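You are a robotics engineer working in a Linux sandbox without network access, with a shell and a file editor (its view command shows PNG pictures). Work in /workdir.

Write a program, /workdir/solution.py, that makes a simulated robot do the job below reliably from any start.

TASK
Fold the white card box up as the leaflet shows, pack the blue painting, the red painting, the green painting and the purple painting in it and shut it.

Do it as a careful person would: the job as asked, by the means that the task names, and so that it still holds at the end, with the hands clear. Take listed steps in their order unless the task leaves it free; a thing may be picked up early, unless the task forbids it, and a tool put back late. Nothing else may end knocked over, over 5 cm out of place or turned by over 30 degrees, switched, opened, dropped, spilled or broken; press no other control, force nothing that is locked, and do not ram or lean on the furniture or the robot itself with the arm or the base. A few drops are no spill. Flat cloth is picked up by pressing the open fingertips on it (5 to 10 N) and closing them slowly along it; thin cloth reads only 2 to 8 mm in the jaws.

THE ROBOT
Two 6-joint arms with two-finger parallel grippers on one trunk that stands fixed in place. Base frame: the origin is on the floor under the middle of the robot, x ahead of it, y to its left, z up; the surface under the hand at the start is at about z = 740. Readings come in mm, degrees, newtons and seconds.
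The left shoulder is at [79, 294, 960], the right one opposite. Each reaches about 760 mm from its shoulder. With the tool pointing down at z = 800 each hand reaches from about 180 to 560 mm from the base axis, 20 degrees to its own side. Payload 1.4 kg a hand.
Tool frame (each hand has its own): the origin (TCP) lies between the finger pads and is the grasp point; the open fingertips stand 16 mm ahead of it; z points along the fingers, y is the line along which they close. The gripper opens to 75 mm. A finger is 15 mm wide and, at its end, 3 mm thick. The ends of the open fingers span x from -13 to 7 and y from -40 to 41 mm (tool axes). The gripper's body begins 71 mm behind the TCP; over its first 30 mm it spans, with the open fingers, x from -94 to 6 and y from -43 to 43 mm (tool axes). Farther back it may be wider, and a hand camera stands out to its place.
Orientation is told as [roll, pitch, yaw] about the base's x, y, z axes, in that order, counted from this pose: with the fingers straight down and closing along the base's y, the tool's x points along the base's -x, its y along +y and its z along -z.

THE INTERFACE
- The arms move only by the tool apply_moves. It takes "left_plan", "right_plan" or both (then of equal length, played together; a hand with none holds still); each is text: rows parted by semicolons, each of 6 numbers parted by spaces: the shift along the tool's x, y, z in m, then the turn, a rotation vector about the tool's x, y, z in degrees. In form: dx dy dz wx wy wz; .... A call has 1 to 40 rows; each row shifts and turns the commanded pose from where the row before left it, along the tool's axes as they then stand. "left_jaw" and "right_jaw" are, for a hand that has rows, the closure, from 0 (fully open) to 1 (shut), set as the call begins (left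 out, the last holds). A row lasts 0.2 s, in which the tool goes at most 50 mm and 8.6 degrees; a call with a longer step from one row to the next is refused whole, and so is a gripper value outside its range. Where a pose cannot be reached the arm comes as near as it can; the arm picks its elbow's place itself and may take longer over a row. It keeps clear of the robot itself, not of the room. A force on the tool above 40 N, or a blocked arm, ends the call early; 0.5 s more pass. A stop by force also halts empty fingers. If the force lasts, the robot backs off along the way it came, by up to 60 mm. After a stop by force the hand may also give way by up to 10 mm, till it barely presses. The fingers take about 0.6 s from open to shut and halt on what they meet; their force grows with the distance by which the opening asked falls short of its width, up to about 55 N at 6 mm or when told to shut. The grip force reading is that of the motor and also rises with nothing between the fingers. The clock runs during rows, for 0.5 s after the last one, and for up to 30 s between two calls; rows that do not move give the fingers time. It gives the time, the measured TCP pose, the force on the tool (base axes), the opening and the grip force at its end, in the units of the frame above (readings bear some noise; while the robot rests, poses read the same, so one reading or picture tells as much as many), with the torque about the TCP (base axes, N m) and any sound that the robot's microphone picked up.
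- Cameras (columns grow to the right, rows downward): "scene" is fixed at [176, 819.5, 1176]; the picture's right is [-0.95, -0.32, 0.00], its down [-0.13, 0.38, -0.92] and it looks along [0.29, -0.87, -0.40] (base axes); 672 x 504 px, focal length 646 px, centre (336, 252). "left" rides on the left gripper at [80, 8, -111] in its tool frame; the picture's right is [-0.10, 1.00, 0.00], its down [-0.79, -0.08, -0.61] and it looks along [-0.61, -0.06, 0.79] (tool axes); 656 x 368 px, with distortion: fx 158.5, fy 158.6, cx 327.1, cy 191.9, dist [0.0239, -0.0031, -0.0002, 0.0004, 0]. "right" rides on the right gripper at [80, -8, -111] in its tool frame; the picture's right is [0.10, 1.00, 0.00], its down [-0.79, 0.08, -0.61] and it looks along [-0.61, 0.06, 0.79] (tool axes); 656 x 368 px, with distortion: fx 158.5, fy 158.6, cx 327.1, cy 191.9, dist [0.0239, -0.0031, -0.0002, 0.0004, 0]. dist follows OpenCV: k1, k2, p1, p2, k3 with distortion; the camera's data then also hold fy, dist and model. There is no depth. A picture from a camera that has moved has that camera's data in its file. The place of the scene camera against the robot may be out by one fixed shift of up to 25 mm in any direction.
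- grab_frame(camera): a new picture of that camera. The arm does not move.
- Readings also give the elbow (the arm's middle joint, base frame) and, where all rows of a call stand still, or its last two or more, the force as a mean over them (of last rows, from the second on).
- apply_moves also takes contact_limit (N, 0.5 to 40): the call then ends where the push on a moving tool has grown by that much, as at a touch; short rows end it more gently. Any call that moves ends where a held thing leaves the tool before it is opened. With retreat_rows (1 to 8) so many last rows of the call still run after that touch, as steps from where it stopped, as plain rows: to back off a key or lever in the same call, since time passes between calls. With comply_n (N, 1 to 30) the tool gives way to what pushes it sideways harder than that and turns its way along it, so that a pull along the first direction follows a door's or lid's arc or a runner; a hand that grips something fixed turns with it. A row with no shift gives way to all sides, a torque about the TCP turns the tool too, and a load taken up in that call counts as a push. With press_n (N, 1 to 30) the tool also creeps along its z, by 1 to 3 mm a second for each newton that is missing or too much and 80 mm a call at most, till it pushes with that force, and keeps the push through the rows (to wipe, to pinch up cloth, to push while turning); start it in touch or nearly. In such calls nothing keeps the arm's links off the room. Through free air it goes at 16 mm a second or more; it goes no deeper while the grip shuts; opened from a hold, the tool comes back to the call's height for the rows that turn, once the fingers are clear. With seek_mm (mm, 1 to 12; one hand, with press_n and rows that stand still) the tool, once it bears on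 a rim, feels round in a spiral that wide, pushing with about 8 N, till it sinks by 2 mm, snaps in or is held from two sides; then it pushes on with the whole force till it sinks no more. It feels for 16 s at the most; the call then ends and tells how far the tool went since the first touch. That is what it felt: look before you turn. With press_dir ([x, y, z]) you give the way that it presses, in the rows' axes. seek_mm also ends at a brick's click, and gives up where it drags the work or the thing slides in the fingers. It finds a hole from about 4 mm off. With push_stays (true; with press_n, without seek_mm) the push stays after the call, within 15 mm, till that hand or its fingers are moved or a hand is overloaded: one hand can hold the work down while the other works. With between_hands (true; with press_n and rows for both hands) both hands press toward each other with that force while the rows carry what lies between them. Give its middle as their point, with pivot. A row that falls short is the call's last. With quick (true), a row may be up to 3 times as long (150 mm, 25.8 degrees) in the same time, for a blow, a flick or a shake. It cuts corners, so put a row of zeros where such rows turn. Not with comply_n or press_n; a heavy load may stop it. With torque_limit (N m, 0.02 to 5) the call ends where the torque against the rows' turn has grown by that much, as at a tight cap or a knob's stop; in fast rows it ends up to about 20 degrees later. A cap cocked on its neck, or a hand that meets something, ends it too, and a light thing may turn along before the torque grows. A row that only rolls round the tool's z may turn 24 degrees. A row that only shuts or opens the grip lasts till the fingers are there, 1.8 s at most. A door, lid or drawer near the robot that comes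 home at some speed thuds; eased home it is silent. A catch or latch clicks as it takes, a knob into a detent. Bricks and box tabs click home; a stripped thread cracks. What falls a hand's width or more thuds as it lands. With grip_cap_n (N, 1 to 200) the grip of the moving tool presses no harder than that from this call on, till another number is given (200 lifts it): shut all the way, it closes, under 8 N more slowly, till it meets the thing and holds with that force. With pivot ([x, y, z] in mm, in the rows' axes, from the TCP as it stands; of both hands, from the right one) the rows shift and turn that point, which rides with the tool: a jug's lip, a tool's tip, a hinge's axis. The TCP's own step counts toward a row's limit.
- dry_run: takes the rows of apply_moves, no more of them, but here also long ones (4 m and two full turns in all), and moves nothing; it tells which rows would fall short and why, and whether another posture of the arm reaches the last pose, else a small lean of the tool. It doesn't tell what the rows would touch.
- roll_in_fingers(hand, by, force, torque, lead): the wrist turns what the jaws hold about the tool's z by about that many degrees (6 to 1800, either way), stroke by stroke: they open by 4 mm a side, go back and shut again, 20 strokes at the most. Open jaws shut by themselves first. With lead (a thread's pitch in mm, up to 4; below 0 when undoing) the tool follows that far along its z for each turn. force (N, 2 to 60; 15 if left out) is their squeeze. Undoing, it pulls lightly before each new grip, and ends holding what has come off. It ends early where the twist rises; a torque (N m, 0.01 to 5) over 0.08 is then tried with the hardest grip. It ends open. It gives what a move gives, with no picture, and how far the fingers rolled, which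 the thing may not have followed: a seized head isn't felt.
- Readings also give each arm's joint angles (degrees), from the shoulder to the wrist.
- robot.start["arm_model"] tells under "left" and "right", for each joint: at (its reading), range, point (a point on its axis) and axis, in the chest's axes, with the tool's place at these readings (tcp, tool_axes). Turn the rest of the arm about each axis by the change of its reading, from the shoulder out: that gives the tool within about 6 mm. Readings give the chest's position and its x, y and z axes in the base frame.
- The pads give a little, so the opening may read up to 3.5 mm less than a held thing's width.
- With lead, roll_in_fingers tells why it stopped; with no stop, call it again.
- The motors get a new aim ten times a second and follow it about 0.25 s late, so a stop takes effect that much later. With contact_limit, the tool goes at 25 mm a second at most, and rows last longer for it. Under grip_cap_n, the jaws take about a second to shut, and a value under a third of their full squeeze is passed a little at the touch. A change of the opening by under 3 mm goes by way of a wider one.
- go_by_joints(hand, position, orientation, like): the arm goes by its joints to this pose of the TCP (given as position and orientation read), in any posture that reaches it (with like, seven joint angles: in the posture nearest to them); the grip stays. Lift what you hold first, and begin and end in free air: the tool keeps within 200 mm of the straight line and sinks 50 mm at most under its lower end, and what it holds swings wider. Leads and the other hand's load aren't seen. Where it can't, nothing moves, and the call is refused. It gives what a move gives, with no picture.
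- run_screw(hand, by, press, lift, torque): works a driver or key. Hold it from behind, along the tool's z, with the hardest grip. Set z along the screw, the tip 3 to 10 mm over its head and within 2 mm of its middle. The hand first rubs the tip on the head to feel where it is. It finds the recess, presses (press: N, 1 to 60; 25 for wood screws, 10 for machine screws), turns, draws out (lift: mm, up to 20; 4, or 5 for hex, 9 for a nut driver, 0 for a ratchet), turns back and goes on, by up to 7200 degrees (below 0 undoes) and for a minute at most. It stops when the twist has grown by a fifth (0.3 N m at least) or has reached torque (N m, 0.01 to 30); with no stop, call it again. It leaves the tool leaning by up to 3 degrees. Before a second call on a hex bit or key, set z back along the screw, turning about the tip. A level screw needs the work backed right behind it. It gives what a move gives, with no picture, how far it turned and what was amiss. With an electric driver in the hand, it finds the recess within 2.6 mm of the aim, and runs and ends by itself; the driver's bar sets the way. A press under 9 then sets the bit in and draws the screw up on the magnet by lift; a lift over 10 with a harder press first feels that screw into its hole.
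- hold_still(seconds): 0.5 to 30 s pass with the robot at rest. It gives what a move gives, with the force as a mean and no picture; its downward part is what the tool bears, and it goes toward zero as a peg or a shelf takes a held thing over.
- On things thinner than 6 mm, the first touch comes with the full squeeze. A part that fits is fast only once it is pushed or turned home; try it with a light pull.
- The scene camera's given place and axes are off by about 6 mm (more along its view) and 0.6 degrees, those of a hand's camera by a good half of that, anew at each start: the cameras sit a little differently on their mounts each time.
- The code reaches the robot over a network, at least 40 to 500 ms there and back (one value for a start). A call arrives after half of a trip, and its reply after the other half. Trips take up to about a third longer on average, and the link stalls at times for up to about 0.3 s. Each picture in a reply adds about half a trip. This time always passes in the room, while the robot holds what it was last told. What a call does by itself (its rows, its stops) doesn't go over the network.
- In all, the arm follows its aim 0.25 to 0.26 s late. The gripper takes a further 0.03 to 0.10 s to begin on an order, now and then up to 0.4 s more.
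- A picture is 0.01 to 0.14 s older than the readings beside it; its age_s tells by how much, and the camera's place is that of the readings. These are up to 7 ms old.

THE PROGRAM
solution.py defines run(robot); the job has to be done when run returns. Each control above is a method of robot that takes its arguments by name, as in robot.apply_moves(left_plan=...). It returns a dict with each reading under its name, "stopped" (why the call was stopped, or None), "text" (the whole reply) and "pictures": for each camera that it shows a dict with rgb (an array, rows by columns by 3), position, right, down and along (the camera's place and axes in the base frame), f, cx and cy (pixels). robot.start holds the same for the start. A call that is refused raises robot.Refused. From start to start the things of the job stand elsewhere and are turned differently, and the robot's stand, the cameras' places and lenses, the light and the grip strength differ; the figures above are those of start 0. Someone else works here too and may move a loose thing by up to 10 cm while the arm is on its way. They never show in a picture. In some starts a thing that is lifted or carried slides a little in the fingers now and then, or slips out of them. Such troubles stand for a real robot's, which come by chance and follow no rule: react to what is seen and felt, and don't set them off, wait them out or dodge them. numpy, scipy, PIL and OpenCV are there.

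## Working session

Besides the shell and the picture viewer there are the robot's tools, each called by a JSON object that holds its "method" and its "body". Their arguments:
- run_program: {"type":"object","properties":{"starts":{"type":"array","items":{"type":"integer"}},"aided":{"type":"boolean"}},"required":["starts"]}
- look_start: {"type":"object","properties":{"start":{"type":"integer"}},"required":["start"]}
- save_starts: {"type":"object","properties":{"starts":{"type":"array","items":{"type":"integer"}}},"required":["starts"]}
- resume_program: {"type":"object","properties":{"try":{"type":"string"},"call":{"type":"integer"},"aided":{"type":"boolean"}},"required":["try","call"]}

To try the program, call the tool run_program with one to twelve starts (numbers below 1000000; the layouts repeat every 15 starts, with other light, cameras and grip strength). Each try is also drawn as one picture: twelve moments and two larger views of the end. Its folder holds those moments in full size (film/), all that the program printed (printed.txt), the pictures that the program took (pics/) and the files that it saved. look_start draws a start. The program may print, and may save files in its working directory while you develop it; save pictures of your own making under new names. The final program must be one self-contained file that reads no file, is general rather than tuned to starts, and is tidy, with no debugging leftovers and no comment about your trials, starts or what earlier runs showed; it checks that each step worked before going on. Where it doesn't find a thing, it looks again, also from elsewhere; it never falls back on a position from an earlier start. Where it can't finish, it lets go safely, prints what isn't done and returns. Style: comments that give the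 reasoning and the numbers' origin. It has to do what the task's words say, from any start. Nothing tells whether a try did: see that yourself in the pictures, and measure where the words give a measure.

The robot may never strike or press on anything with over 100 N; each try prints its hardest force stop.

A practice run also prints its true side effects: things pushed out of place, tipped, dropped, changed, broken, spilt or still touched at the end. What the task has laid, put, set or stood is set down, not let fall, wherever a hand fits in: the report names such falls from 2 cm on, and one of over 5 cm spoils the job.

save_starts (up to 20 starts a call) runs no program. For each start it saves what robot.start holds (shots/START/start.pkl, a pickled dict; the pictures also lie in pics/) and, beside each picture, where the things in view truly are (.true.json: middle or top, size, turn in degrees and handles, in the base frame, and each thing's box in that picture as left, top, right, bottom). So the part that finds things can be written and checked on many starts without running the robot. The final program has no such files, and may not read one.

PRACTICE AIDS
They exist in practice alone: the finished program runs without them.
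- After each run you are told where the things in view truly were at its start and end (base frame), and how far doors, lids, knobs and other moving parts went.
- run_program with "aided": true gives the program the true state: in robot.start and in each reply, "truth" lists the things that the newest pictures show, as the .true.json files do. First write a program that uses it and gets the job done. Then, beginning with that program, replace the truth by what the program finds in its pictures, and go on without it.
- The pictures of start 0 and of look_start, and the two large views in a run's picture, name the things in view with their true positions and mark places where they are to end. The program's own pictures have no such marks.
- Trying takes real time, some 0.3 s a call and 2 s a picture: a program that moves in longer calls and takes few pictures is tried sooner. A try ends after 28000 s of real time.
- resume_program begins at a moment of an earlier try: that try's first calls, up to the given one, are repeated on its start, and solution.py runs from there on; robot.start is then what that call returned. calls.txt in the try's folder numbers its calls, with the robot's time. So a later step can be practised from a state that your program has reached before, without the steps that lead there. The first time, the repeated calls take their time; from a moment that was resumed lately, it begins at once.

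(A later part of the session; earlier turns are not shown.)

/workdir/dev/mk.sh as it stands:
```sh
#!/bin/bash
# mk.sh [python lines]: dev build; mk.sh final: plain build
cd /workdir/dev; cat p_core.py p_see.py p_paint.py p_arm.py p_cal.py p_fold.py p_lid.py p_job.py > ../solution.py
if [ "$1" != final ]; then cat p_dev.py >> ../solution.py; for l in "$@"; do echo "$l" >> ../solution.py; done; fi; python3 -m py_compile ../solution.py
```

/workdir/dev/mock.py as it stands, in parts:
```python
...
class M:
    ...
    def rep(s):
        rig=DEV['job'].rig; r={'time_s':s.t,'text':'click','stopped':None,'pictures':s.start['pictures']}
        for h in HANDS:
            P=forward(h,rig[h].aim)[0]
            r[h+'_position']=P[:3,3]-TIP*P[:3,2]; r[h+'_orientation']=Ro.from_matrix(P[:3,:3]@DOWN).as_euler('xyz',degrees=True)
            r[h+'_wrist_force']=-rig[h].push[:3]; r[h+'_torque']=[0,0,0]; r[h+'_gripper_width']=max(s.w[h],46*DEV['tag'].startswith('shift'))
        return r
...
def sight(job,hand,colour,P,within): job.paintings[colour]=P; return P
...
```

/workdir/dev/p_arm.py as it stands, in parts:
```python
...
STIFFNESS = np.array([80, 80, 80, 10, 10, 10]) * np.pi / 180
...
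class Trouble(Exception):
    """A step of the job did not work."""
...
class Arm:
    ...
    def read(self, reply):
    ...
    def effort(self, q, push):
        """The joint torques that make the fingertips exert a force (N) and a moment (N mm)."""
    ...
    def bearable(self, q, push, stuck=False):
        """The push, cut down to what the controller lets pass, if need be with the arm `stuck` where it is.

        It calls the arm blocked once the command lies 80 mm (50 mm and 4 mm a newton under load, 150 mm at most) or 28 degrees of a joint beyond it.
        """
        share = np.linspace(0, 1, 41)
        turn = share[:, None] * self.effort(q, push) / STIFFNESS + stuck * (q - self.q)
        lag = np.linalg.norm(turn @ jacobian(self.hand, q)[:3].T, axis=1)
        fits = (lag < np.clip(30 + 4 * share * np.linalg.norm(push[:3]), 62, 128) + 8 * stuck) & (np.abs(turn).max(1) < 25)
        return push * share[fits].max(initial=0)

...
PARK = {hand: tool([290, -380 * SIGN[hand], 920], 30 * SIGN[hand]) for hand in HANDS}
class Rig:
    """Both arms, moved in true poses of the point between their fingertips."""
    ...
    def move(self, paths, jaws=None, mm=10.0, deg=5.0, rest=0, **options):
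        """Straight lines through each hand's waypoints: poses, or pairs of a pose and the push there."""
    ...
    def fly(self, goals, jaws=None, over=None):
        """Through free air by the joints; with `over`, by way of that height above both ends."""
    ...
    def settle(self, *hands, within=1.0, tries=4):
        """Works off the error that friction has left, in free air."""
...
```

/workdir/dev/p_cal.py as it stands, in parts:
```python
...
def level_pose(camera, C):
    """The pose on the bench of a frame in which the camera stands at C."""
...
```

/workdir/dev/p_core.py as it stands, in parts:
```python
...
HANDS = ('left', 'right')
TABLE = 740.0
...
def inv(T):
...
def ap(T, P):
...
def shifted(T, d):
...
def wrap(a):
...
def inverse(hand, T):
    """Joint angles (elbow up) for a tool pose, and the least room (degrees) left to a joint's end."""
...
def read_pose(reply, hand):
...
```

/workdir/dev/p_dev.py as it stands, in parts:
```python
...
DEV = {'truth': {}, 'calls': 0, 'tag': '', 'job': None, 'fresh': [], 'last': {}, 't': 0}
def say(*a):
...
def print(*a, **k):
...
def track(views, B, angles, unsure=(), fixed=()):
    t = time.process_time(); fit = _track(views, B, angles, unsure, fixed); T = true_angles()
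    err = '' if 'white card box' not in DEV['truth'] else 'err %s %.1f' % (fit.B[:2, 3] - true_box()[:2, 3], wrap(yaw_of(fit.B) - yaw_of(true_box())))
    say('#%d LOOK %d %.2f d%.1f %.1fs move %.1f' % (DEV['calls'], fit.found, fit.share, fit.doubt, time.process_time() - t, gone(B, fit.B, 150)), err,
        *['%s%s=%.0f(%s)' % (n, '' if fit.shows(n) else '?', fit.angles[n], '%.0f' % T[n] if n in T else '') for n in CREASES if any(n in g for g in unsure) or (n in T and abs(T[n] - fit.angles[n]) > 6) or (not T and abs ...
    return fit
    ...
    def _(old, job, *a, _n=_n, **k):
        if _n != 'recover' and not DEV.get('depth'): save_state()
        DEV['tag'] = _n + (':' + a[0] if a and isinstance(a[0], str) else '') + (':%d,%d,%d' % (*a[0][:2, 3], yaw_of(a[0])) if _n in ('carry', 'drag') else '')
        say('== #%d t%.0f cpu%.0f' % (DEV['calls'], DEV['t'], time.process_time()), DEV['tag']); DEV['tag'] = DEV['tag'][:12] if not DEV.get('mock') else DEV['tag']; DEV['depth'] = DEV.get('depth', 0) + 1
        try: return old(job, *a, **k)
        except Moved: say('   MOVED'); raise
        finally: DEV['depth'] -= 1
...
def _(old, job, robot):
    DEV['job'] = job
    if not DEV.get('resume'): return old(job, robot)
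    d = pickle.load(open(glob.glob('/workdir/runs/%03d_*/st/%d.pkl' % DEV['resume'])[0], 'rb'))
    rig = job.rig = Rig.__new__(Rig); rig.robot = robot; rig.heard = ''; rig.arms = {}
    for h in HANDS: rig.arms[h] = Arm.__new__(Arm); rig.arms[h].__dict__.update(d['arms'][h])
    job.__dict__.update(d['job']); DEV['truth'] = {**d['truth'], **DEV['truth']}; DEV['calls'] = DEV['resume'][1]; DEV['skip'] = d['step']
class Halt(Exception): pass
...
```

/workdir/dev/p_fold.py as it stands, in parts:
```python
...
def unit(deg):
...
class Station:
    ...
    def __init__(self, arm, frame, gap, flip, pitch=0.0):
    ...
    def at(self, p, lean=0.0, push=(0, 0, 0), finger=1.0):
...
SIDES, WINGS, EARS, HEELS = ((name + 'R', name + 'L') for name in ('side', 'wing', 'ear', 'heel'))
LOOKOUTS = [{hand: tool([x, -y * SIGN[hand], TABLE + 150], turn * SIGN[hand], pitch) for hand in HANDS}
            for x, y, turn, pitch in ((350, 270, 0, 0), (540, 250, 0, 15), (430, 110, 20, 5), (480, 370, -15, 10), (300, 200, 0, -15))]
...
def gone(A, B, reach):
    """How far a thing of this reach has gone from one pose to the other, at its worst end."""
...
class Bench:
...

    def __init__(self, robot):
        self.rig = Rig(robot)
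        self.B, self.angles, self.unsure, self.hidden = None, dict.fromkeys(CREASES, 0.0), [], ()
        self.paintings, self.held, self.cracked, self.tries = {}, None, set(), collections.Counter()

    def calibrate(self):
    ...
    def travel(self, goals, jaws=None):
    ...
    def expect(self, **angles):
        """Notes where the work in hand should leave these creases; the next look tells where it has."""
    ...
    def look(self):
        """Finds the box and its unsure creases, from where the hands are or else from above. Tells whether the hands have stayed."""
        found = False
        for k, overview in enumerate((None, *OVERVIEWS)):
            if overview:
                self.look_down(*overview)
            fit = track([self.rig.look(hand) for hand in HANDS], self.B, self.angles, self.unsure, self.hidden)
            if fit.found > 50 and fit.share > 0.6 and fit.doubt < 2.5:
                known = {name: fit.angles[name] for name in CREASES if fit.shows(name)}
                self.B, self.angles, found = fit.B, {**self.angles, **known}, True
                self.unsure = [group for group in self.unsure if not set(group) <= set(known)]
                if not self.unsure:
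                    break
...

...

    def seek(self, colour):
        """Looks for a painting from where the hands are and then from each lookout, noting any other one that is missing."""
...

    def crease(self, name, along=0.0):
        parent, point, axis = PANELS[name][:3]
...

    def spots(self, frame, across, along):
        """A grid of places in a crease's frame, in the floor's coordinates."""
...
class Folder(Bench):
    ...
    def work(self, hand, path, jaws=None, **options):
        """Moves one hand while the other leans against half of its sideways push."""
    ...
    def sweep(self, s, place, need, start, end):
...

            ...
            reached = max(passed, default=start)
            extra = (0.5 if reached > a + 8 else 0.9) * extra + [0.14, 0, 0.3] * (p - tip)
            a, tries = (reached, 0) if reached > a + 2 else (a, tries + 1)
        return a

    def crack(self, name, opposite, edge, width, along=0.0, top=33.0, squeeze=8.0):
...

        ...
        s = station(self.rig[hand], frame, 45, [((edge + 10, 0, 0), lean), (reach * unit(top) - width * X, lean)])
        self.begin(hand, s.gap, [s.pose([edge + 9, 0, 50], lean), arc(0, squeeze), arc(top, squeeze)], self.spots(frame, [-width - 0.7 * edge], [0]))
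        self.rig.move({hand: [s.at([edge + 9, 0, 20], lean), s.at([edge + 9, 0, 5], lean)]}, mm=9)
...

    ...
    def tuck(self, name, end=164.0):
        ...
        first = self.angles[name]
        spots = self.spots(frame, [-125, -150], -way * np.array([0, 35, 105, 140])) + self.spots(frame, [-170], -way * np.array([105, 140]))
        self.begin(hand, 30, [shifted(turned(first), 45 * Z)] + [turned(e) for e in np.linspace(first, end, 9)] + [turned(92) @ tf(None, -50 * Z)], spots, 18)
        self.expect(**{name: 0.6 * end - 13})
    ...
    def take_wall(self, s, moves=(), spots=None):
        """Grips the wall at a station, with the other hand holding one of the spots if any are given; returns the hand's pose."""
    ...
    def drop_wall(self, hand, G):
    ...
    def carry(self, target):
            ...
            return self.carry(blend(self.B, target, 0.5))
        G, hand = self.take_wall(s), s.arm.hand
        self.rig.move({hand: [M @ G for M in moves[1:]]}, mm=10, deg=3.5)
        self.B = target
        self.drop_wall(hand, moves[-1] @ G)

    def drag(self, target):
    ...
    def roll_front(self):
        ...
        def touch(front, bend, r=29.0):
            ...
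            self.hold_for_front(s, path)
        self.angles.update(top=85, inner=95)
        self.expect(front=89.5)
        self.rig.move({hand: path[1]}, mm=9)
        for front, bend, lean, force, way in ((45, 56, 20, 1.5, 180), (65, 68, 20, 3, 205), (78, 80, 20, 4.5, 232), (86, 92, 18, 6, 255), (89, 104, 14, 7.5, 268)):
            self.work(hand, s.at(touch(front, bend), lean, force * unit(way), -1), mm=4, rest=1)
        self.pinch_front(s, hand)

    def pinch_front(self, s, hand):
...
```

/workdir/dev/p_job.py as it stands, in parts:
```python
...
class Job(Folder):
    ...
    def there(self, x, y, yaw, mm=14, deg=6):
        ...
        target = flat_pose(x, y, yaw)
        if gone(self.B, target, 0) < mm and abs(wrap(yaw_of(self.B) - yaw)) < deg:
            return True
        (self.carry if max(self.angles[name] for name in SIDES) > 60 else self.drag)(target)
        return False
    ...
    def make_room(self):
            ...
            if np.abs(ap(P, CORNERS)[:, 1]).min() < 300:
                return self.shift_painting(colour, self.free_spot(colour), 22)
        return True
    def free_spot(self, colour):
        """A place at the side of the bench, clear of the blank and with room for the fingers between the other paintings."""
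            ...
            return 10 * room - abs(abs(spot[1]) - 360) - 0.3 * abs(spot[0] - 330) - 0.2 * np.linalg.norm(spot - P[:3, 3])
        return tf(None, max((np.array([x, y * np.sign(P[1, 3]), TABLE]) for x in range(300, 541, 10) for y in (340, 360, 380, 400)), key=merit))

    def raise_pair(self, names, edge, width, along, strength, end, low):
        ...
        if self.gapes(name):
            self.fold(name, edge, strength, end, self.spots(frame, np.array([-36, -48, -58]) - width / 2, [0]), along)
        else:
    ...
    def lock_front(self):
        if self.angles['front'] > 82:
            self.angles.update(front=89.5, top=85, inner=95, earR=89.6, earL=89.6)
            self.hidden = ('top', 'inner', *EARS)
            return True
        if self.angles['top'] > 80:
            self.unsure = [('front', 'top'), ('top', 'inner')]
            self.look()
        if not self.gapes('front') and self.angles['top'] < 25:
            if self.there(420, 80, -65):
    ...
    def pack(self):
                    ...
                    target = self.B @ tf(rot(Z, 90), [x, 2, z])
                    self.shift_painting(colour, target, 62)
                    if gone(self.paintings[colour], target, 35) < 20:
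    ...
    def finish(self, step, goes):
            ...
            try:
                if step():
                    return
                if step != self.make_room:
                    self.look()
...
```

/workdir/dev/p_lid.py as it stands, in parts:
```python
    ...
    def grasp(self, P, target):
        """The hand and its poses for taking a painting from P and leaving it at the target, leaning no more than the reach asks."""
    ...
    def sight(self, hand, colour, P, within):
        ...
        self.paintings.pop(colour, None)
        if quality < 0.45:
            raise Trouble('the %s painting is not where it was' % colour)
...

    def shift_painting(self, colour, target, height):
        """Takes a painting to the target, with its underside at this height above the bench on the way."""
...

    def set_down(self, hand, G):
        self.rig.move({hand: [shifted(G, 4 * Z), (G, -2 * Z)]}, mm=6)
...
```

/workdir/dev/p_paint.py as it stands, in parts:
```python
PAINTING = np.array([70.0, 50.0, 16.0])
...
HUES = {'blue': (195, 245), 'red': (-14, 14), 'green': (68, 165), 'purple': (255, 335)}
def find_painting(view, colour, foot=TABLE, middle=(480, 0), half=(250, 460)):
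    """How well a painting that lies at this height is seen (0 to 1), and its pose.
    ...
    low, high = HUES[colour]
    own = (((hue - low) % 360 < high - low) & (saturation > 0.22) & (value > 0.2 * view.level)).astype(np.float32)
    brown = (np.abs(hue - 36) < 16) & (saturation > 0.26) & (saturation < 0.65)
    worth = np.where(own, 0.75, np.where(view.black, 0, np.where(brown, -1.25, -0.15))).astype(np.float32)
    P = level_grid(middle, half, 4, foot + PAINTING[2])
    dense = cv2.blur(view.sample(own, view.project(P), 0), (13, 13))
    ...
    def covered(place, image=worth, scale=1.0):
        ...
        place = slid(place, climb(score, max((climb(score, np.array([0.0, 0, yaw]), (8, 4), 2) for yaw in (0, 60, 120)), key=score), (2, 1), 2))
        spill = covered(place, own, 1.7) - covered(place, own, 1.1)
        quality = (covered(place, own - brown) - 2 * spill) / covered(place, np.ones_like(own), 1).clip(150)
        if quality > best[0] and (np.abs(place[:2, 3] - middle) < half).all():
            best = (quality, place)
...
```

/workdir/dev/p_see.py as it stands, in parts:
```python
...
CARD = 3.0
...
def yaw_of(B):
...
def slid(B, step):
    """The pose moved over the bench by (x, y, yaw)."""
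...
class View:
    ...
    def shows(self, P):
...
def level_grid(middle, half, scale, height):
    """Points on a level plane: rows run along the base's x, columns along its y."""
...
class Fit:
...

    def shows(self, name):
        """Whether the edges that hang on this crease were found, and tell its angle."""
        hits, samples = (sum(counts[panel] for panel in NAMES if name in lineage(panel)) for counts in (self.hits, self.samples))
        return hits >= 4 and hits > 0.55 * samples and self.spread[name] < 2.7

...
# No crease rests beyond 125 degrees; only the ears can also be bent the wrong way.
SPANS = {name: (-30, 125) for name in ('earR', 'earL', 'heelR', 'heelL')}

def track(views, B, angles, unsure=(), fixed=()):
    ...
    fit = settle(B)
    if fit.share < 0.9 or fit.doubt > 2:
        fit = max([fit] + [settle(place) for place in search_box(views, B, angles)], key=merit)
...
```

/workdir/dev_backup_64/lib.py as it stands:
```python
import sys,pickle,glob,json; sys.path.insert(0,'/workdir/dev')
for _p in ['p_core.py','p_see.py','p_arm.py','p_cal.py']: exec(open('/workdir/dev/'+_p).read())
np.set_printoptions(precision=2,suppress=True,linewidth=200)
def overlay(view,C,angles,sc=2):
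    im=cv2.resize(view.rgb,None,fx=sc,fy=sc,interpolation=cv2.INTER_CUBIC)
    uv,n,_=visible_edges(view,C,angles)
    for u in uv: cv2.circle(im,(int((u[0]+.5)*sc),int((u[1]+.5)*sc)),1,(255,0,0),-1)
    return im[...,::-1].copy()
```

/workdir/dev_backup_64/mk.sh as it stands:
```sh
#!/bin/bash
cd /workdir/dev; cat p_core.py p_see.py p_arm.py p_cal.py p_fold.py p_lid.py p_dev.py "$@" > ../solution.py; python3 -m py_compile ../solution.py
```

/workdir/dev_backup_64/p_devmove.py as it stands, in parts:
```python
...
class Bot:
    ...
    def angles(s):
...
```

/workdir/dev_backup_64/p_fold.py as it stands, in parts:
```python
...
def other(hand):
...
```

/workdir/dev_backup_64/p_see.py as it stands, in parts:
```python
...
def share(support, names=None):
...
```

View /tmp/a.png

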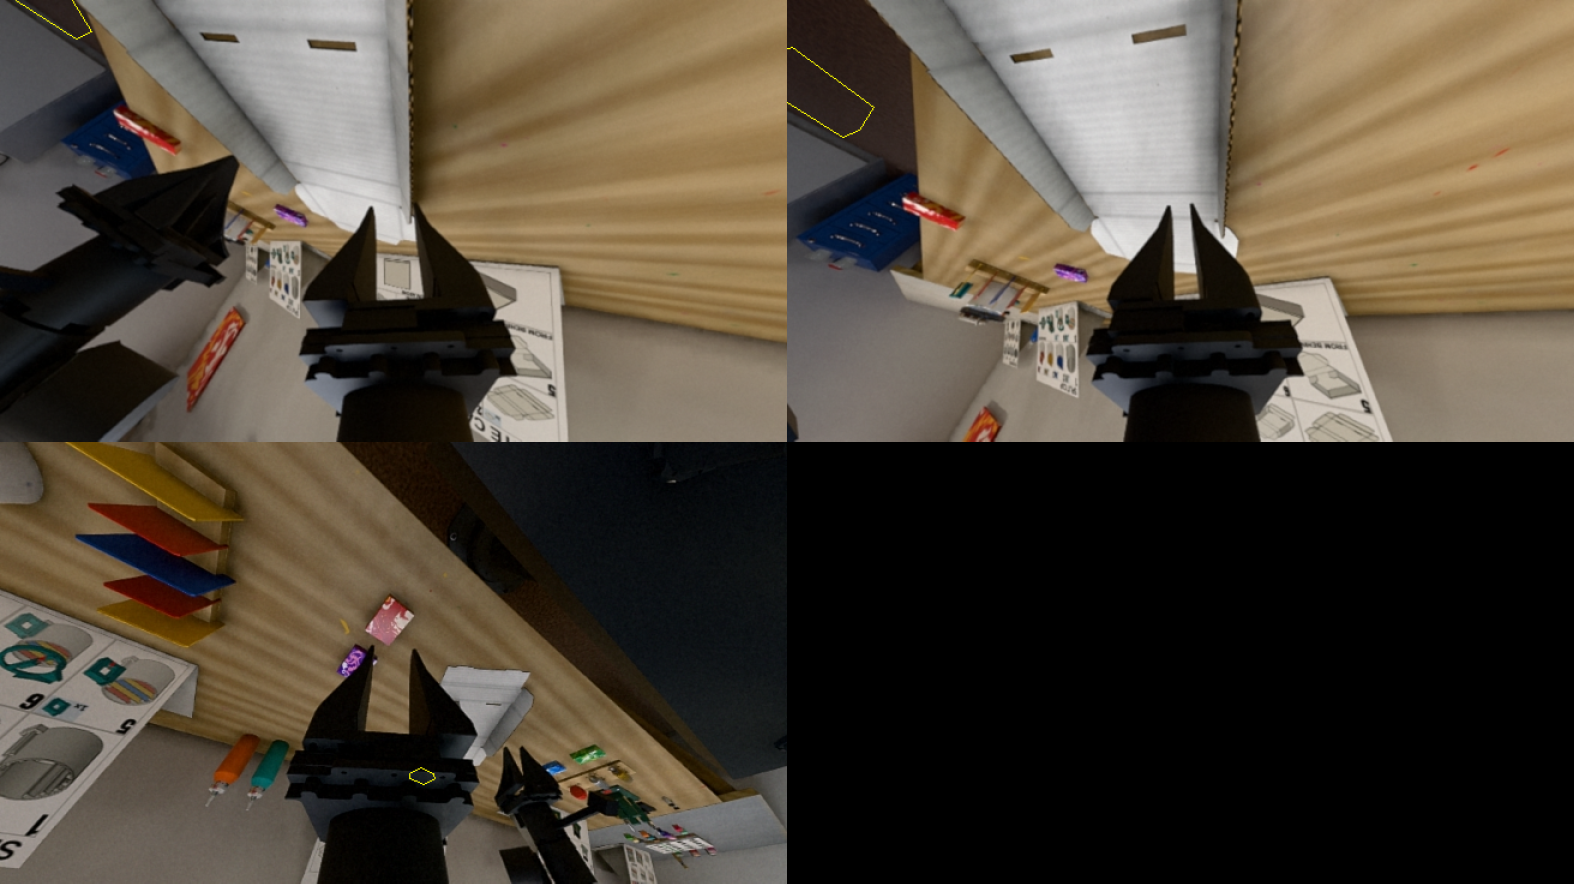

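```bash
cd /workdir/dev; python3 - <<'E'
import json,glob,numpy as np
for s in range(15):
    T={t['name']:t for k in (s,s+15) for f in glob.glob('/workdir/shots/%d/pics/*.true.json'%k) for t in json.load(open(f))['things']}
    out=[]
    for k,t in T.items():
        if 'white card box' in k and 'leaflet' not in k or k.endswith(' painting') and k.split()[0] in ('blue','red','green','purple'): continue
        c=t.get('centre') or t.get('top')
        if c and abs(c[1])<600 and c[0]<900: out.append('%s(%d,%d,%d %s y%d)'%(k[:16],*c,'x'.join('%d'%v for v in t.get('size',[])),t.get('yaw',0)))
    print(s,' '.join(out))
E
cat /workdir/shots/11/pics/*scene.true.json | head -c 900
```

```text
0 
1 yellow divider(539,-525,785 88x2x79 y-90) red divider(497,-525,785 66x2x79 y-90) blue divider(455,-525,785 95x2x79 y-90) divider rack(456,-525,751 60x210x22 y-90)
2 
3 yellow divider(373,-475,785 88x2x79 y-90) red divider(497,-475,785 66x2x79 y-90) blue divider(455,-475,785 95x2x79 y-90) divider rack(456,-475,751 60x210x22 y-90)
4 yellow divider(539,-525,785 88x2x79 y-90) red divider(497,-525,785 66x2x79 y-90) blue divider(455,-525,785 95x2x79 y-90) divider rack(456,-525,751 60x210x22 y-90)
5 
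6 gold roller(376,479,761 26x26x144 y37) silver roller(441,490,761 26x26x122 y8) roller rest(446,490,746 120x200x12 y-90) hand wheel(514,490,769 42x40x22 y180)
7 
8 
9 
10 
11 yellow divider(373,-525,785 88x2x79 y-90) red divider(415,-525,785 66x2x79 y-90) blue divider(455,-525,785 95x2x79 y-90)
12 gold roller(376,529,761 26x26x144 y37) silver roller(441,540,761 26x26x122 y8) roller rest(446,540,746 120x200x12 y-90) hand wheel(514,540,769 42x40x22 y180)
13 
14 
{"time_s": 0.0, "things": [{"name": "white card box", "centre": [419.0, 59.0, 741.0], "size": [183.0, 138.0, 3.0], "yaw": -93.0, "tilt": 0, "foot_top_z": [740.0, 743.0], "box": [243, 266, 400, 349]}, {"name": "blue painting", "centre": [480.0, 423.0, 748.0], "size": [70.0, 50.0, 16.0], "yaw": 13.0, "tilt": 0, "foot_top_z": [740.0, 756.0], "box": [27, 395, 119, 454]}, {"name": "white card box inside", "top": [421.0, 59.0, 743.0], "size": [156.0, 101.0], "yaw": -93.0}, {"name": "red painting", "centre": [381.0, -156.0, 748.0], "size": [70.0, 50.0, 16.0], "yaw": -24.0, "tilt": 0, "foot_top_z": [740.0, 756.0], "box": [394, 237, 445, 268]}, {"name": "green painting", "centre": [660.0, 245.0, 748.0], "size": [70.0, 50.0, 16.0], "yaw": 160.0, "tilt": 0, "foot_top_z": [740.0, 756.0], "box": [74, 282, 129, 323]}, {"name": "purple painting", "centre": [558.0, -181.0, 748.0], "size": [70.0, 50.0, 1
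```

{"method": "look_start", "body": {"start": 11}}

```text
time_s: 0.0
left_position: [358.4, 216.2, 951.5]
left_orientation: [-0.2, 0.5, 0.0]
left_wrist_force: [0.2, 0.0, -0.5]
left_torque: [-0.03, -0.02, 0.01]
left_gripper_width: 75.2
left_finger_force: 0.0
left_joint angles: [13.6, 18.3, 0.0, 89.8, 72.3, 89.7, 13.6]
left_elbow: [159.9, 276.2, 1211.0]
right_position: [282.9, -429.4, 994.9]
right_orientation: [-0.6, 0.2, -0.1]
right_wrist_force: [-0.6, -0.5, -0.9]
right_torque: [0.0, -0.03, -0.01]
right_gripper_width: 75.2
right_finger_force: 0.0
right_joint angles: [-25.5, 5.3, 0.0, 95.7, 79.0, 90.6, -25.4]
right_elbow: [99.9, -318.9, 1222.9]
chest position: [-0.0, -0.1, 960.0]
chest axes: [[1.0, -0.0002, 0.0], [0.0002, 1.0, 0.0], [0.0, 0.0, 1.0]]
pictures: runs/067_start11/pics/000_scene.png, runs/067_start11/pics/000_right.png, runs/067_start11/pics/000_left.png
```

```bash
cd /workdir/dev; python3 - <<'E'
s=open('p_paint.py').read()
s=s.replace("(value > 0.2 * view.level)).astype(np.float32)","(value > 0.2 * view.level) & (view.black == 0)).astype(np.float32)")
s=s.replace('''        spill = covered(place, own, 1.7) - covered(place, own, 1.1)
        quality = (covered(place, own - brown) - 2 * spill) / covered(place, np.ones_like(own), 1).clip(150)
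''','''        quality = (covered(place, own - brown) - covered(place, amiss, 1.7) + covered(place, amiss, 1.1)) / max(150, covered(place, np.ones_like(own)))
''')
s=s.replace("    P = level_grid(middle","    amiss = 2 * own + ((value < 0.3 * view.level) & (view.black == 0)) * np.float32(0.4)\n    P = level_grid(middle")
open('p_paint.py','w').write(s)
E
time python3 t_paint.py; python3 - <<'E'
import glob,pickle
for D in sorted(glob.glob('/workdir/runs/0[56][0-9]_*')):
    fs=sorted(glob.glob(D+'/st/*.pkl'))
    if not fs or '066' not in D: continue
    T={}
    for f in fs: T.update(pickle.load(open(f,'rb'))['truth'])
    print(D[-8:],[(k[:12],[int(v) for v in t['centre']]) for k,t in T.items() if 'centre' in t and 400<abs(t['centre'][1])<600 and t['centre'][0]<800])
E
```

```text
347 good; q pct [29. 55. 67. 76. 85.]
BAD _start9:170 red q0.38 [ 268. -139.] 224
BAD shot1r green q0.69 [374. 206.] 88
BAD shot4r blue q0.49 [575. 225.] 67
BAD shot8r blue q0.39 [617. 358.] 69
BAD shot12r green q0.88 [592. 234.] 62
0.15 0.3 17 [ 7.3 15.4 20.1]
0.3 0.4 14 [10.9 14.8 20. ]
0.4 0.5 19 [ 9.2 13.5 15.1]
0.5 0.6 39 [ 8.2 11.6 19. ]
0.6 2 155 [ 7.8 12.4 21.6]
6_start0 [('yellow divid', [323, -575, 785]), ('red divider', [365, -575, 785]), ('blue divider', [405, -575, 785]), ('divider rack', [406, -575, 751]), ('gold roller', [326, 579, 761]), ('silver rolle', [391, 590, 761]), ('roller rest', [396, 590, 746]), ('hand wheel', [464, 590, 769])]
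_start13 [('gold roller', [326, 529, 761]), ('silver rolle', [391, 540, 761]), ('roller rest', [396, 540, 746]), ('hand wheel', [464, 540, 769])]
6_start3 [('yellow divid', [539, -475, 785]), ('red divider', [497, -475, 785]), ('blue divider', [455, -475, 785]), ('divider rack', [456, -475, 751])]
6_start5 [('yellow divid', [489, -525, 785]), ('red divider', [365, -525, 785]), ('blue divider', [405, -525, 785]), ('divider rack', [406, -525, 751])]
6_start6 [('gold roller', [376, 479, 761]), ('silver rolle', [441, 490, 761]), ('roller rest', [446, 490, 746]), ('hand wheel', [514, 490, 769])]
6_start9 [('gold roller', [426, 529, 761]), ('silver rolle', [491, 540, 761]), ('roller rest', [496, 540, 746]), ('hand wheel', [564, 540, 769])]
real	0m31.938s
user	0m31.359s
sys	0m0.744s
```

```bash
cd /workdir; grep -n "roll_front\|pinch\|seat" runs/054_start13/log.txt runs/055_start13/log.txt | cut -d: -f3- | cut -c1-150 | head -30; ls runs/054_start13 | head; sed -n 1,44p dev/p_script.py | head -5
```

```text
calls.txt
film
film.png
log.txt
pics
printed.txt
snap_003.pkl
snap_005.pkl
snap_007.pkl
snap_009.pkl
def script(job, first=0, last=None):
    def park():
        for c,hand,t in (('blue','left',pose(330,410,0)),('green','left',pose(440,410,0)),('red','right',pose(330,-410,0)),('purple','right',pose(440,-410,0))):
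            job.shift_painting(hand,true_painting(job,c),t,25)
    def need(k,v): assert DEV.get('mock') or job.angles[k]>v,(k,job.angles[k])
```

```bash
cd /workdir; grep -n "inner=" runs/054_start13/log.txt | cut -d: -f2- | sed 's/ e\[0 0 0\]//g' | cut -c1-170 | sed -n 6,30p
```

```text
#288 crease r[-5 -68 41] e[3 3 6] F[0 -2 1] w16 earL=87.7 top=2.3 inner=1.5 front=82.6 earR=88.0
#289 crease r[-7 -112 8] e[1 0 1] F[-3 -2 16] w19 earL=85.4 top=89.0 inner=11.2 front=-0.1 earR=87.0
#290 crease r[-9 -121 80] e[-1 0 2] F[-2 1 -1] w41 top=44.4 inner=1.4 front=15.1
```

```bash
cd /workdir; grep -E "^#(29[0-9]|30[0-9]|31[0-2]) " runs/055_start13/log.txt | sed 's/ e\[0 0 0\]//g' | cut -c1-170 | head -30
```

```text
#292 look scene earL=85.4 top=44.4 inner=1.4 front=15.1 sideL=78.6 earR?=87.0 sideR=81.8 heelL=88.6 heelR=88.2 wingL?=1.2 wingR?=1.1 box(389 -53 741 y4 t0)
#295 roll r[-9 -116 62] e[-1 2 2] F[0 -1 -1] w40 top=53.5 front=44.5 earR=85.6
#296 roll r[-9 -81 63] e[0 4 0] F[-2 -2 1] w40 top=61.6 inner=3.1 front=67.3
#297 roll r[-8 -63 54] e[0 2 -1] F[-2 -2 2] w40 earL=92.7 top=71.5 inner=6.2 front=77.9 earR=88.6
#298 roll r[-8 -52 44] e[0 4 1] F[-1 -2 4] w41 earL=108.6 top=75.6 inner=8.3 front=89.2 sideL=84.3 earR=102.9 sideR=85.2
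#299 roll r[-7 -52 35] e[1 2 -1] F[-2 0 6] w41 top=89.5 inner=10.7 front=90.4 sideL=91.8 earR=101.3 sideR=90.6
#300 roll r[-8 -52 38] e[0 2 13] F[-2 -4 12] w33 earL=106.9 top=84.4 inner=20.9 earR=99.0
#301 roll r[-8 -62 38] e[1 -1 16] F[1 -2 14] w11 earL=90.0 top=87.5 inner=73.0 sideL=89.0 earR=89.9 sideR=89.0
#302 roll r[-8 -56 3] e[-1 2 -2] F[0 -1 3] w29 top=86.2 inner=65.1 front=87.8
#303 roll r[-8 -64 3] e[1 0 -2] F[4 1 -1] w8 top=69.8 inner=110.4 front=90.0 sideL=88.1 sideR=88.1
#304 roll r[-8 -65 12] e[0 0 -2] F[3 3 -5] w10 back=3.7 box(389 -53 746 y4 t4)
#305 roll r[-7 -66 4] e[1 0 0] F[-1 0 18] w9 top=74.6 inner=105.7 back=0.4 box(389 -53 741 y4 t0)
#306 roll r[-8 -65 11] e[0 1 -3] F[3 2 -5] w10 back=3.7 box(389 -53 746 y4 t4)
#307 roll r[-7 -66 4] e[1 0 0] F[0 0 19] w9 top=76.8 inner=103.6 back=0.4 box(389 -53 741 y4 t0)
#308 roll r[-8 -65 11] e[0 1 -2] F[1 1 -6] w10 back=3.7 box(389 -53 746 y4 t4)
#309 roll r[-7 -66 4] e[1 0 0] F[0 1 18] w9 top=77.8 inner=102.6 back=0.4 box(389 -53 741 y4 t0)
#310 roll r[-7 -67 60] e[1 -1 0] F[-1 0 -1] w22 inner=101.2
#311 roll r[-7 -65 47] e[1 0 1] F[1 0 28] w4 top=80.0 inner=98.9
```

```bash
cd /workdir/dev; python3 - <<'E'
def sub(f,*pairs):
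    s=open(f).read()
    for a,b in zip(pairs[::2],pairs[1::2]):
        assert s.count(a)==1,(f,a,s.count(a))
        s=s.replace(a,b)
    open(f,'w').write(s)
open('sub.py','w').write('''def sub(f,*pairs):
    s=open('/workdir/dev/'+f).read()
    for a,b in zip(pairs[::2],pairs[1::2]):
        assert s.count(a)==1,(f,a,s.count(a))
        s=s.replace(a,b)
    open('/workdir/dev/'+f,'w').write(s)
''')
sub('p_arm.py','''        share = np.linspace(0, 1, 41)
        turn = share[:, None] * self.effort(q, push) / STIFFNESS + stuck * (q - self.q)
''','''        pushes = push * np.clip(np.linspace(0, 2, 81)[:, None] - [1, 1, 0, 1, 1, 1], 0, 1)
        turn = self.effort(q, pushes.T).T / STIFFNESS + stuck * (q - self.q)
''','''30 + 4 * share * np.linalg.norm(push[:3]), 62''','''30 + 4 * np.linalg.norm(pushes[:, :3], axis=1), 62''',
'return push * share[fits].max(initial=0)','return pushes[np.flatnonzero(fits).max(initial=0)]',
'''"""The push, cut down to what''','''"""The push, cut down (sideways first) to what''')
sub('p_see.py','''    def shows(self, name):
        """Whether the edges that hang on this crease were found, and tell its angle."""''','''    def shows(self, name, expected):
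        """Whether the edges that hang on this crease were found, and tell its angle. Fewer will do if they bear out what was expected."""''',
'hits > 0.55 * samples and','hits > (0.35 if abs(self.angles[name] - expected) < 4.5 else 0.55) * samples and',
'if fit.share < 0.9 or fit.doubt > 2:','if fit.share < 0.8 or fit.doubt > 2:')
sub('p_fold.py','if fit.shows(name)}','if fit.shows(name, self.angles[name])}',
'''            extra = (0.5 if reached > a + 8 else 0.9) * extra + [0.14, 0, 0.3] * (p - tip)
''','''            extra = (0.5 if reached > a + 8 else 0.9) * extra + [0.14, 0, 0.3] * (p - tip) + (reached <= a + 2) * unit(a + 90)
''',
'self.spots(frame, [-width - 0.7 * edge], [0]))','self.spots(frame, [-width - 0.4 * edge], [0]), 16)',
'''        G, hand = self.take_wall(s), s.arm.hand
        self.rig.move({hand: [M @ G for M in moves[1:]]}, mm=10, deg=3.5)
        self.B = target
        self.drop_wall(hand, moves[-1] @ G)
''','''        G, arm = self.take_wall(s), s.arm
        path = [shifted(M @ G, 6 * Z) for M in moves]
        self.rig.move({arm.hand: path}, mm=10, deg=3.5)
        self.B, aim = target, path[-1]
        for _ in range(3):
            if gone(arm.pose, path[-1], 100) < 8:
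                break
            aim = slid(aim, np.clip(0.8 * np.r_[(path[-1] - arm.pose)[:2, 3], wrap(yaw_of(path[-1]) - yaw_of(arm.pose))], -8, 8))
            self.rig.move({arm.hand: aim})
        self.B = level_pose(arm.pose, inv(target) @ path[-1])
        self.drop_wall(arm.hand, shifted(aim, -5 * Z))
''',
'''        for front, bend, lean, force, way in ((45, 56, 20, 1.5, 180), (65, 68, 20, 3, 205), (78, 80, 20, 4.5, 232), (86, 92, 18, 6, 255), (89, 104, 14, 7.5, 268)):
            self.work(hand, s.at(touch(front, bend), lean, force * unit(way), -1), mm=4, rest=1)
        self.pinch_front(s, hand)
''','''        bend = self.angles['top'] + self.angles['inner']
        self.angles.update(top=85, inner=95)
        self.expect(front=89.5)
        for front, more, lean, force, way in ((45, 7, 20, 1.5, 180), (68, 9, 20, 2.6, 195), (88, 11, 22, 3.8, 210), (90, 24, 24, 5, 228), (90, 40, 22, 6.5, 245), (90, 58, 16, 8, 255)):
            self.work(hand, s.at(touch(front, max(bend, 45 + more)), lean, force * unit(way), -1), mm=4, rest=1)
        self.pinch_front(s, hand)
''','''        self.angles.update(top=85, inner=95)
        self.expect(front=89.5)
        self.rig.move({hand: path[1]}, mm=9)''','''        self.rig.move({hand: path[1]}, mm=9)''')
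sub('p_job.py','np.array([-36, -48, -58])','np.array([-36, -48])','for y in (340, 360, 380, 400)','for y in (340, 360, 375)')
sub('p_dev.py',"'' if fit.shows(n) else '?'","'' if fit.shows(n, angles[n]) else '?'",
'''    d = pickle.load(open(glob.glob('/workdir/runs/%03d_*/st/%d.pkl' % DEV['resume'])[0], 'rb'))
''','''    q = {h: inverse(h, read_pose(robot.start, h))[0] for h in HANDS}
    states = [(f, pickle.load(open(f, 'rb'))) for r in DEV['resume'] for f in glob.glob('/workdir/runs/%03d_*/st/*.pkl' % r)]
    f, d = min(states, key=lambda s: sum(np.abs(s[1]['arms'][h]['q'] - q[h]).sum() for h in HANDS))
    say('RESUME', f, sum(np.abs(d['arms'][h]['q'] - q[h]).sum() for h in HANDS))
''',"DEV['calls'] = DEV['resume'][1]","DEV['calls'] = int(os.path.basename(f)[:-4])",
"    job.__dict__.update(d['job'])","    Rig0 = job.rig; old(job, robot) if 'pictures' in robot.start and len(robot.start['pictures']) > 2 else None; job.rig = Rig0\n    job.__dict__.update(d['job'])",
"        try: return old(job, *a, **k)\n        except Moved","""        seen = DEV.setdefault('seen', collections.Counter()); seen[DEV.get('step'), DEV['tag']] += 1; DEV['count'] = DEV.get('count', 0) + 1
        if not DEV.get('mock') and DEV['depth'] == 1 and (seen[DEV.get('step'), DEV['tag']] > DEV.get('most', 4) + 4 * (_n in ('recover', 'shift_painting')) or DEV['count'] > DEV.get('skills', 999)): say('HALT'); raise Halt
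        try: return old(job, *a, **k)
        except Moved""")
E
grep -n "Rig0" p_dev.py; grep -n "def roll_front" -A 26 p_fold.py
```

```text
120:    Rig0 = job.rig; old(job, robot) if 'pictures' in robot.start and len(robot.start['pictures']) > 2 else None; job.rig = Rig0
438:    def roll_front(self):
439-        """Sweeps the inner wall over with the inner fingertip, the outer finger following to back the front wall, and pinches the two."""
440-        s, hand = self.front_station()
441-        s.gap = 40
442-
443-        def touch(front, bend, r=29.0):
444-            return 1.5 * Z + 43.2 * unit(front) + 6.5 * unit(front + min(bend - 8, 90)) + r * unit(front + bend) + np.interp(bend, [60, 120], [4.5, 1.5]) * unit(front + bend - 90)
445-        first = touch(self.angles['front'], self.angles['inner'] + self.angles['top']) + 18 * X
446-        path = [s.pose(first + 45 * Z, 20, -1), s.pose(first, 20, -1), s.pose(touch(70, 70), 20, -1), s.pose(touch(90, 170), 0, -1)]
447-        if self.held:
448-            self.rig.move({hand: path[0]}, {hand: s.gap})
449-        else:
450-            self.hold_for_front(s, path)
451-        self.rig.move({hand: path[1]}, mm=9)
452-        bend = self.angles['top'] + self.angles['inner']
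453-        self.angles.update(top=85, inner=95)
454-        self.expect(front=89.5)
455-        for front, more, lean, force, way in ((45, 7, 20, 1.5, 180), (68, 9, 20, 2.6, 195), (88, 11, 22, 3.8, 210), (90, 24, 24, 5, 228), (90, 40, 22, 6.5, 245), (90, 58, 16, 8, 255)):
456-            self.work(hand, s.at(touch(front, max(bend, 45 + more)), lean, force * unit(way), -1), mm=4, rest=1)
457-        self.pinch_front(s, hand)
458-
459-    def pinch_front(self, s, hand):
460-        s.gap = 32
461-        self.work(hand, [s.at([1.5, 0, z], lean, -8 * Z - X) for z, lean in ((31, 6), (25, 0))], s.gap, mm=4, rest=1)
462-        s.gap = 15
463-        self.work(hand, s.at([1.5, 0, 22], 0, -8 * Z - X), 0, mm=4, rest=3)
464-        s.gap = 29
```

```bash
cd /workdir/dev; python3 - <<'E'
from sub import sub
sub('p_dev.py',"    Rig0 = job.rig; old(job, robot) if 'pictures' in robot.start and len(robot.start['pictures']) > 2 else None; job.rig = Rig0\n","",
"    rig = job.rig = Rig.__new__(Rig);","    Rig.__init__ = lambda *a: None; old(job, robot)\n    rig = job.rig = Rig.__new__(Rig);")
sub('p_see.py',"SPANS = {name: (-30, 125) for name in ('earR', 'earL', 'heelR', 'heelL')}","SPANS = {name: (-30, 125) for name in ('earR', 'earL', 'heelR', 'heelL', 'inner')}")
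sub('p_fold.py','''-8 * Z - X), 0, mm=4, rest=3)
''','''-8 * Z - 2 * X), 0, mm=4, rest=3)
        if s.arm.width < 5:
            raise Trouble('the inner wall slipped out of the fingers')
''','[s.at([1.5, 0, z], lean, -8 * Z - X) for z, lean in ((31, 6)','[s.at([1.5, 0, z], lean, -8 * Z - 2.5 * X) for z, lean in ((31, 6)',
"spots = self.spots(frame, [-125, -150], -way * np.array([0, 35, 105, 140])) + self.spots(frame, [-170], -way * np.array([105, 140]))",
"spots = self.spots(frame, [-125, -150], -way * np.array([0, 35])) + self.spots(frame, [-125, -150, -170], -way * np.array([-140, 105, 140]))",
"spots, 18)","spots, 15)")
sub('p_job.py','''        if gone(self.B, target, 0) < mm and abs(wrap(yaw_of(self.B) - yaw)) < deg:
            return True
''','''        ease = np.interp(self.tries[x, y, yaw], [1, 4], [1, 2.2])
        if gone(self.B, target, 0) < mm * ease and abs(wrap(yaw_of(self.B) - yaw)) < deg * ease:
            return True
        self.tries[x, y, yaw] += 1
''','''        if self.angles['front'] > 82:
            self.angles.update(front=89.5, top=85, inner=95, earR=89.6, earL=89.6)
            self.hidden = ('top', 'inner', *EARS)
            return True
        if self.angles['top'] > 80:
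            self.unsure = [('front', 'top'), ('top', 'inner')]
            self.look()
        if not''','''        if self.angles['front'] > 82:
            self.angles.update(front=89.5, top=82, inner=98, sideR=89, sideL=89, earR=89.6, earL=89.6)
            self.hidden = ('top', 'inner', *SIDES, *EARS)
            return True
        if self.angles['top'] > 80:
            self.angles['top'] = 50
            self.expect(front=self.angles['front'], inner=10)
        elif not''')
E
./mk.sh; ALL=1 python3 mock.py 13 turn_ears | tr ';' '\n'; grep -A1 "== .*tuck" /tmp/mock13/log.txt | grep hold
```

```text
start 13 sim 380 cpu 16 cal h49 t104 tr96 j4 r11
 shift_painting:red h197 t77 tr116 j8 r15
 shift_painting:purple h482 t72 tr131 j23 r23
 shift_painting:green h408 t40 tr130 j14 r10
 shift_painting:blue h383 t77 tr144 j23 r56
 crack:sideR h87 t67 tr80 j18 r30
 crack:sideL h74 t63 tr105 j28 r42
 fold:sideR h46 t21 tr89 j30 r43
 fold:sideL h23 t52 tr109 j31 r44
 carry:450,50,-122 h70 t91 tr117 j23 r44
 tuck:earR h25 t24 tr48 j23 r53
 tuck:heelR h52 t83 tr61 j10 r42
 carry:450,-50,-58 h91 t108 tr105 j23 r35
 tuck:earL h47 t22 tr48 j23 r59
 tuck:heelL h52 t75 tr108 j9 r42
 hold left [-78 -140 6] axis [3. 3. -9.] x [9. -1. 3.] walls 15 hardest 35 room 41
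 hold left [-33 -140 5] axis [-2. 2. -10.] x [10. 0. -2.] walls 26 hardest 32 room 28
 hold right [78 -140 6] axis [-5. -0. -9.] x [-8. -5. 4.] walls 24 hardest 38 room 38
 hold right [34 -140 3] axis [0. 0. -10.] x [-10. -0. 0.] walls 24 hardest 40 room 38
```

```bash
cd /workdir/dev; python3 - <<'E'
from sub import sub
s=open('p_fold.py').read()
a=s.index("    def seek(self, colour):"); b=s.index("    def crease(self, name")
s=s[:a]+'''    def under(self, P):
        """The height of what a painting at P lies on: the bench, the tray's floor or a packed painting."""
        if (np.abs(ap(inv(self.B), P[:3, 3])[:2]) > [90, 68]).any():
            return TABLE
        return max([TABLE + CARD] + [self.paintings[name][2, 3] + PAINTING[2] for name in self.packed if gone(P, self.paintings[name], 0) < 35])

    def notice(self, colours):
        """Notes those of these paintings that the hands' cameras see well."""
        views = [self.rig.look(hand) for hand in HANDS]
        for colour in colours:
            quality, P, view = max(((*find_painting(view, colour), view) for view in views), key=lambda sighting: sighting[0])
            if quality > 0.2 and self.under(P) > TABLE:
                quality, P = find_painting(view, colour, self.under(P), P[:2, 3], (60, 60))
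            if quality > 0.5:
                self.paintings[colour] = P

    def seek(self, colour):
        """Looks for a painting from where the hands are and then from each lookout, noting any other one that is missing."""
        for lookout in (None, *LOOKOUTS):
            if colour in self.paintings:
                break
            if lookout:
                self.travel(lookout, dict.fromkeys(HANDS, 75))
            self.notice(set(HUES) - set(self.paintings))
        if colour not in self.paintings:
            raise Trouble('the %s painting is not to be seen' % colour)
        return self.paintings[colour]

'''+s[b:]
s=s.replace("self.paintings, self.held, self.cracked, self.tries = {}, None, set(), collections.Counter()","self.paintings, self.packed, self.held, self.cracked, self.tries = {}, [], None, set(), collections.Counter()")
open('p_fold.py','w').write(s)
s=open('p_lid.py').read()
a=s.index("    def shift_painting("); b=s.index("    def set_down(")
s=s[:a]+'''    def shift_painting(self, colour, target):
        """Takes a painting to the target. Lest it slip, it flies low, and rises only to pass over the tray's wall."""
        P = self.seek(colour)
        hand, G, end = self.grasp(P, target)
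        arm, boxed = self.rig[hand], P[2, 3] > TABLE + 1
        self.travel({hand: shifted(G, 55 * Z), other(hand): PARK[other(hand)]}, {hand: 62 if boxed else 72})
        seen = self.sight(hand, colour, P, 150)
        if gone(P, seen, 40) > 20:
            raise Moved
        G = seen @ inv(P) @ G
        self.rig.move({hand: shifted(G, 20 * Z)}, mm=10)
        self.rig.settle(hand, within=1.5)
        self.rig.move({hand: G}, mm=6)
        del self.paintings[colour]
        (low, high), (beside, above) = ([shifted(T, Z * (height + TABLE - Q[2, 3])) for height in (27, 53)] for T, Q in ((G, P), (end, target)))
        x, x_from = (ap(inv(self.B), Q[:3, 3])[0] for Q in (target, P))
        out = self.B[:3, 0] * (150 * np.sign(x_from) - x)
        way = [high, above] if boxed else [low, beside] if target[2, 3] < TABLE + 1 else [low, shifted(beside, out), shifted(above, out), above]
        try:
            self.rig.move({hand: G}, {hand: 0}, rest=4, grip_cap_n=25)
            for k, T in enumerate(way + [None]):
                if abs(arm.width - 47) > 5:
                    raise Trouble('the %s painting is not in the fingers' % colour)
                self.set_down(hand, end) if T is None else self.rig.fly({hand: T}) if k == 1 else self.rig.move({hand: T})
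        except Trouble:
            if abs(arm.width - 47) < 5:
                self.rig.fly({hand: way[0]}, over=high[2, 3])
                self.set_down(hand, G)
            raise
        self.sight(hand, colour, target, 70)

'''+s[b:]
s=s.replace("if quality < 0.45:","if quality < 0.35:")
open('p_lid.py','w').write(s)
sub('p_job.py','''    def __init__(self, robot):
        super().__init__(robot)
        self.packed = []

''','',"self.shift_painting(colour, self.free_spot(colour), 22)","self.shift_painting(colour, self.free_spot(colour))","self.shift_painting(colour, target, 62)","self.shift_painting(colour, target)",
'''                if step():
                    return
''','''                if (step in (self.find_box, self.pack, self.close) or self.make_room()) and step():
                    return
''','''            self.look()


def run''','''            self.look()
            self.notice(set(HUES) - set(self.packed))


def run''')
E
./mk.sh; for s in 13 5; do python3 mock.py $s & done; wait; grep "== #.*shift" -A14 /tmp/mock13/log.txt | tail -16 | cut -c1-120
```

```text
Trying again, as the inner wall slipped out of the fingers.
The box is folded, packed and shut.
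start 13 sim 906 cpu 32 carry:420,0,-90 h171 t94 tr93 j0 r8
Trying again, as the inner wall slipped out of the fingers.
The box is folded, packed and shut.
start 5 sim 926 cpu 32 carry:420,0,-90 h171 t94 tr93 j0 r8
--
== #392 t824 cpu30 shift_painting:purple
#393 shift_painting:purple r[361 20 58] e[0 0 0] F[0 0 0] w72 l[-379 -129 180] e[0 0 0] F[0 0 0] w60 
 TEXT #393 ['click']
#394 shift_painting:purple r[360 20 23] e[0 0 0] F[0 0 0] w72 
 TEXT #394 ['click']
#395 shift_painting:purple r[360 20 3] e[0 0 0] F[0 0 0] w72 
 TEXT #395 ['click']
#396 shift_painting:purple r[360 20 3] e[0 0 0] F[0 0 0] w46 
 TEXT #396 ['click']
#397 shift_painting:purple r[360 20 29] e[0 0 0] F[0 0 0] w46 
 TEXT #397 ['click']
#398 shift_painting:purple r[150 2 30] e[0 0 0] F[0 0 0] w46 
 TEXT #398 ['click']
#399 shift_painting:purple r[150 2 56] e[0 0 0] F[0 0 0] w46 
 TEXT #399 ['click']
```

```bash
cd /workdir/dev; sed -i "s/max(s.w\[h\],46\*DEV\['tag'\].startswith('shift'))/max(s.w[h],46*DEV['tag'].startswith('shift'),10*DEV['tag'].startswith('roll'))/; s/'text':'click'/'text':'time_s click'/" mock.py; grep -B1 -A1 CLOSE /tmp/mock13/log.txt | cut -c1-200; ./mk.sh "DEV['resume']=[66]" "DEV['skills']=1"
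```

```text
== #353 t745 cpu29 carry:420,0,-90
 CLOSE [170.8 129.5 93.4 0. 7.7] carry:420,0,-90 ['approach:1120', 'travel:1073', 'travel:855', 'fly:875']
#354 carry:420,0,-90 r[94 -2 70] e[0 -1 0] F[0 0 0] w36 l[42 574 180] e[0 0 0] F[0 0 0] w0 
```

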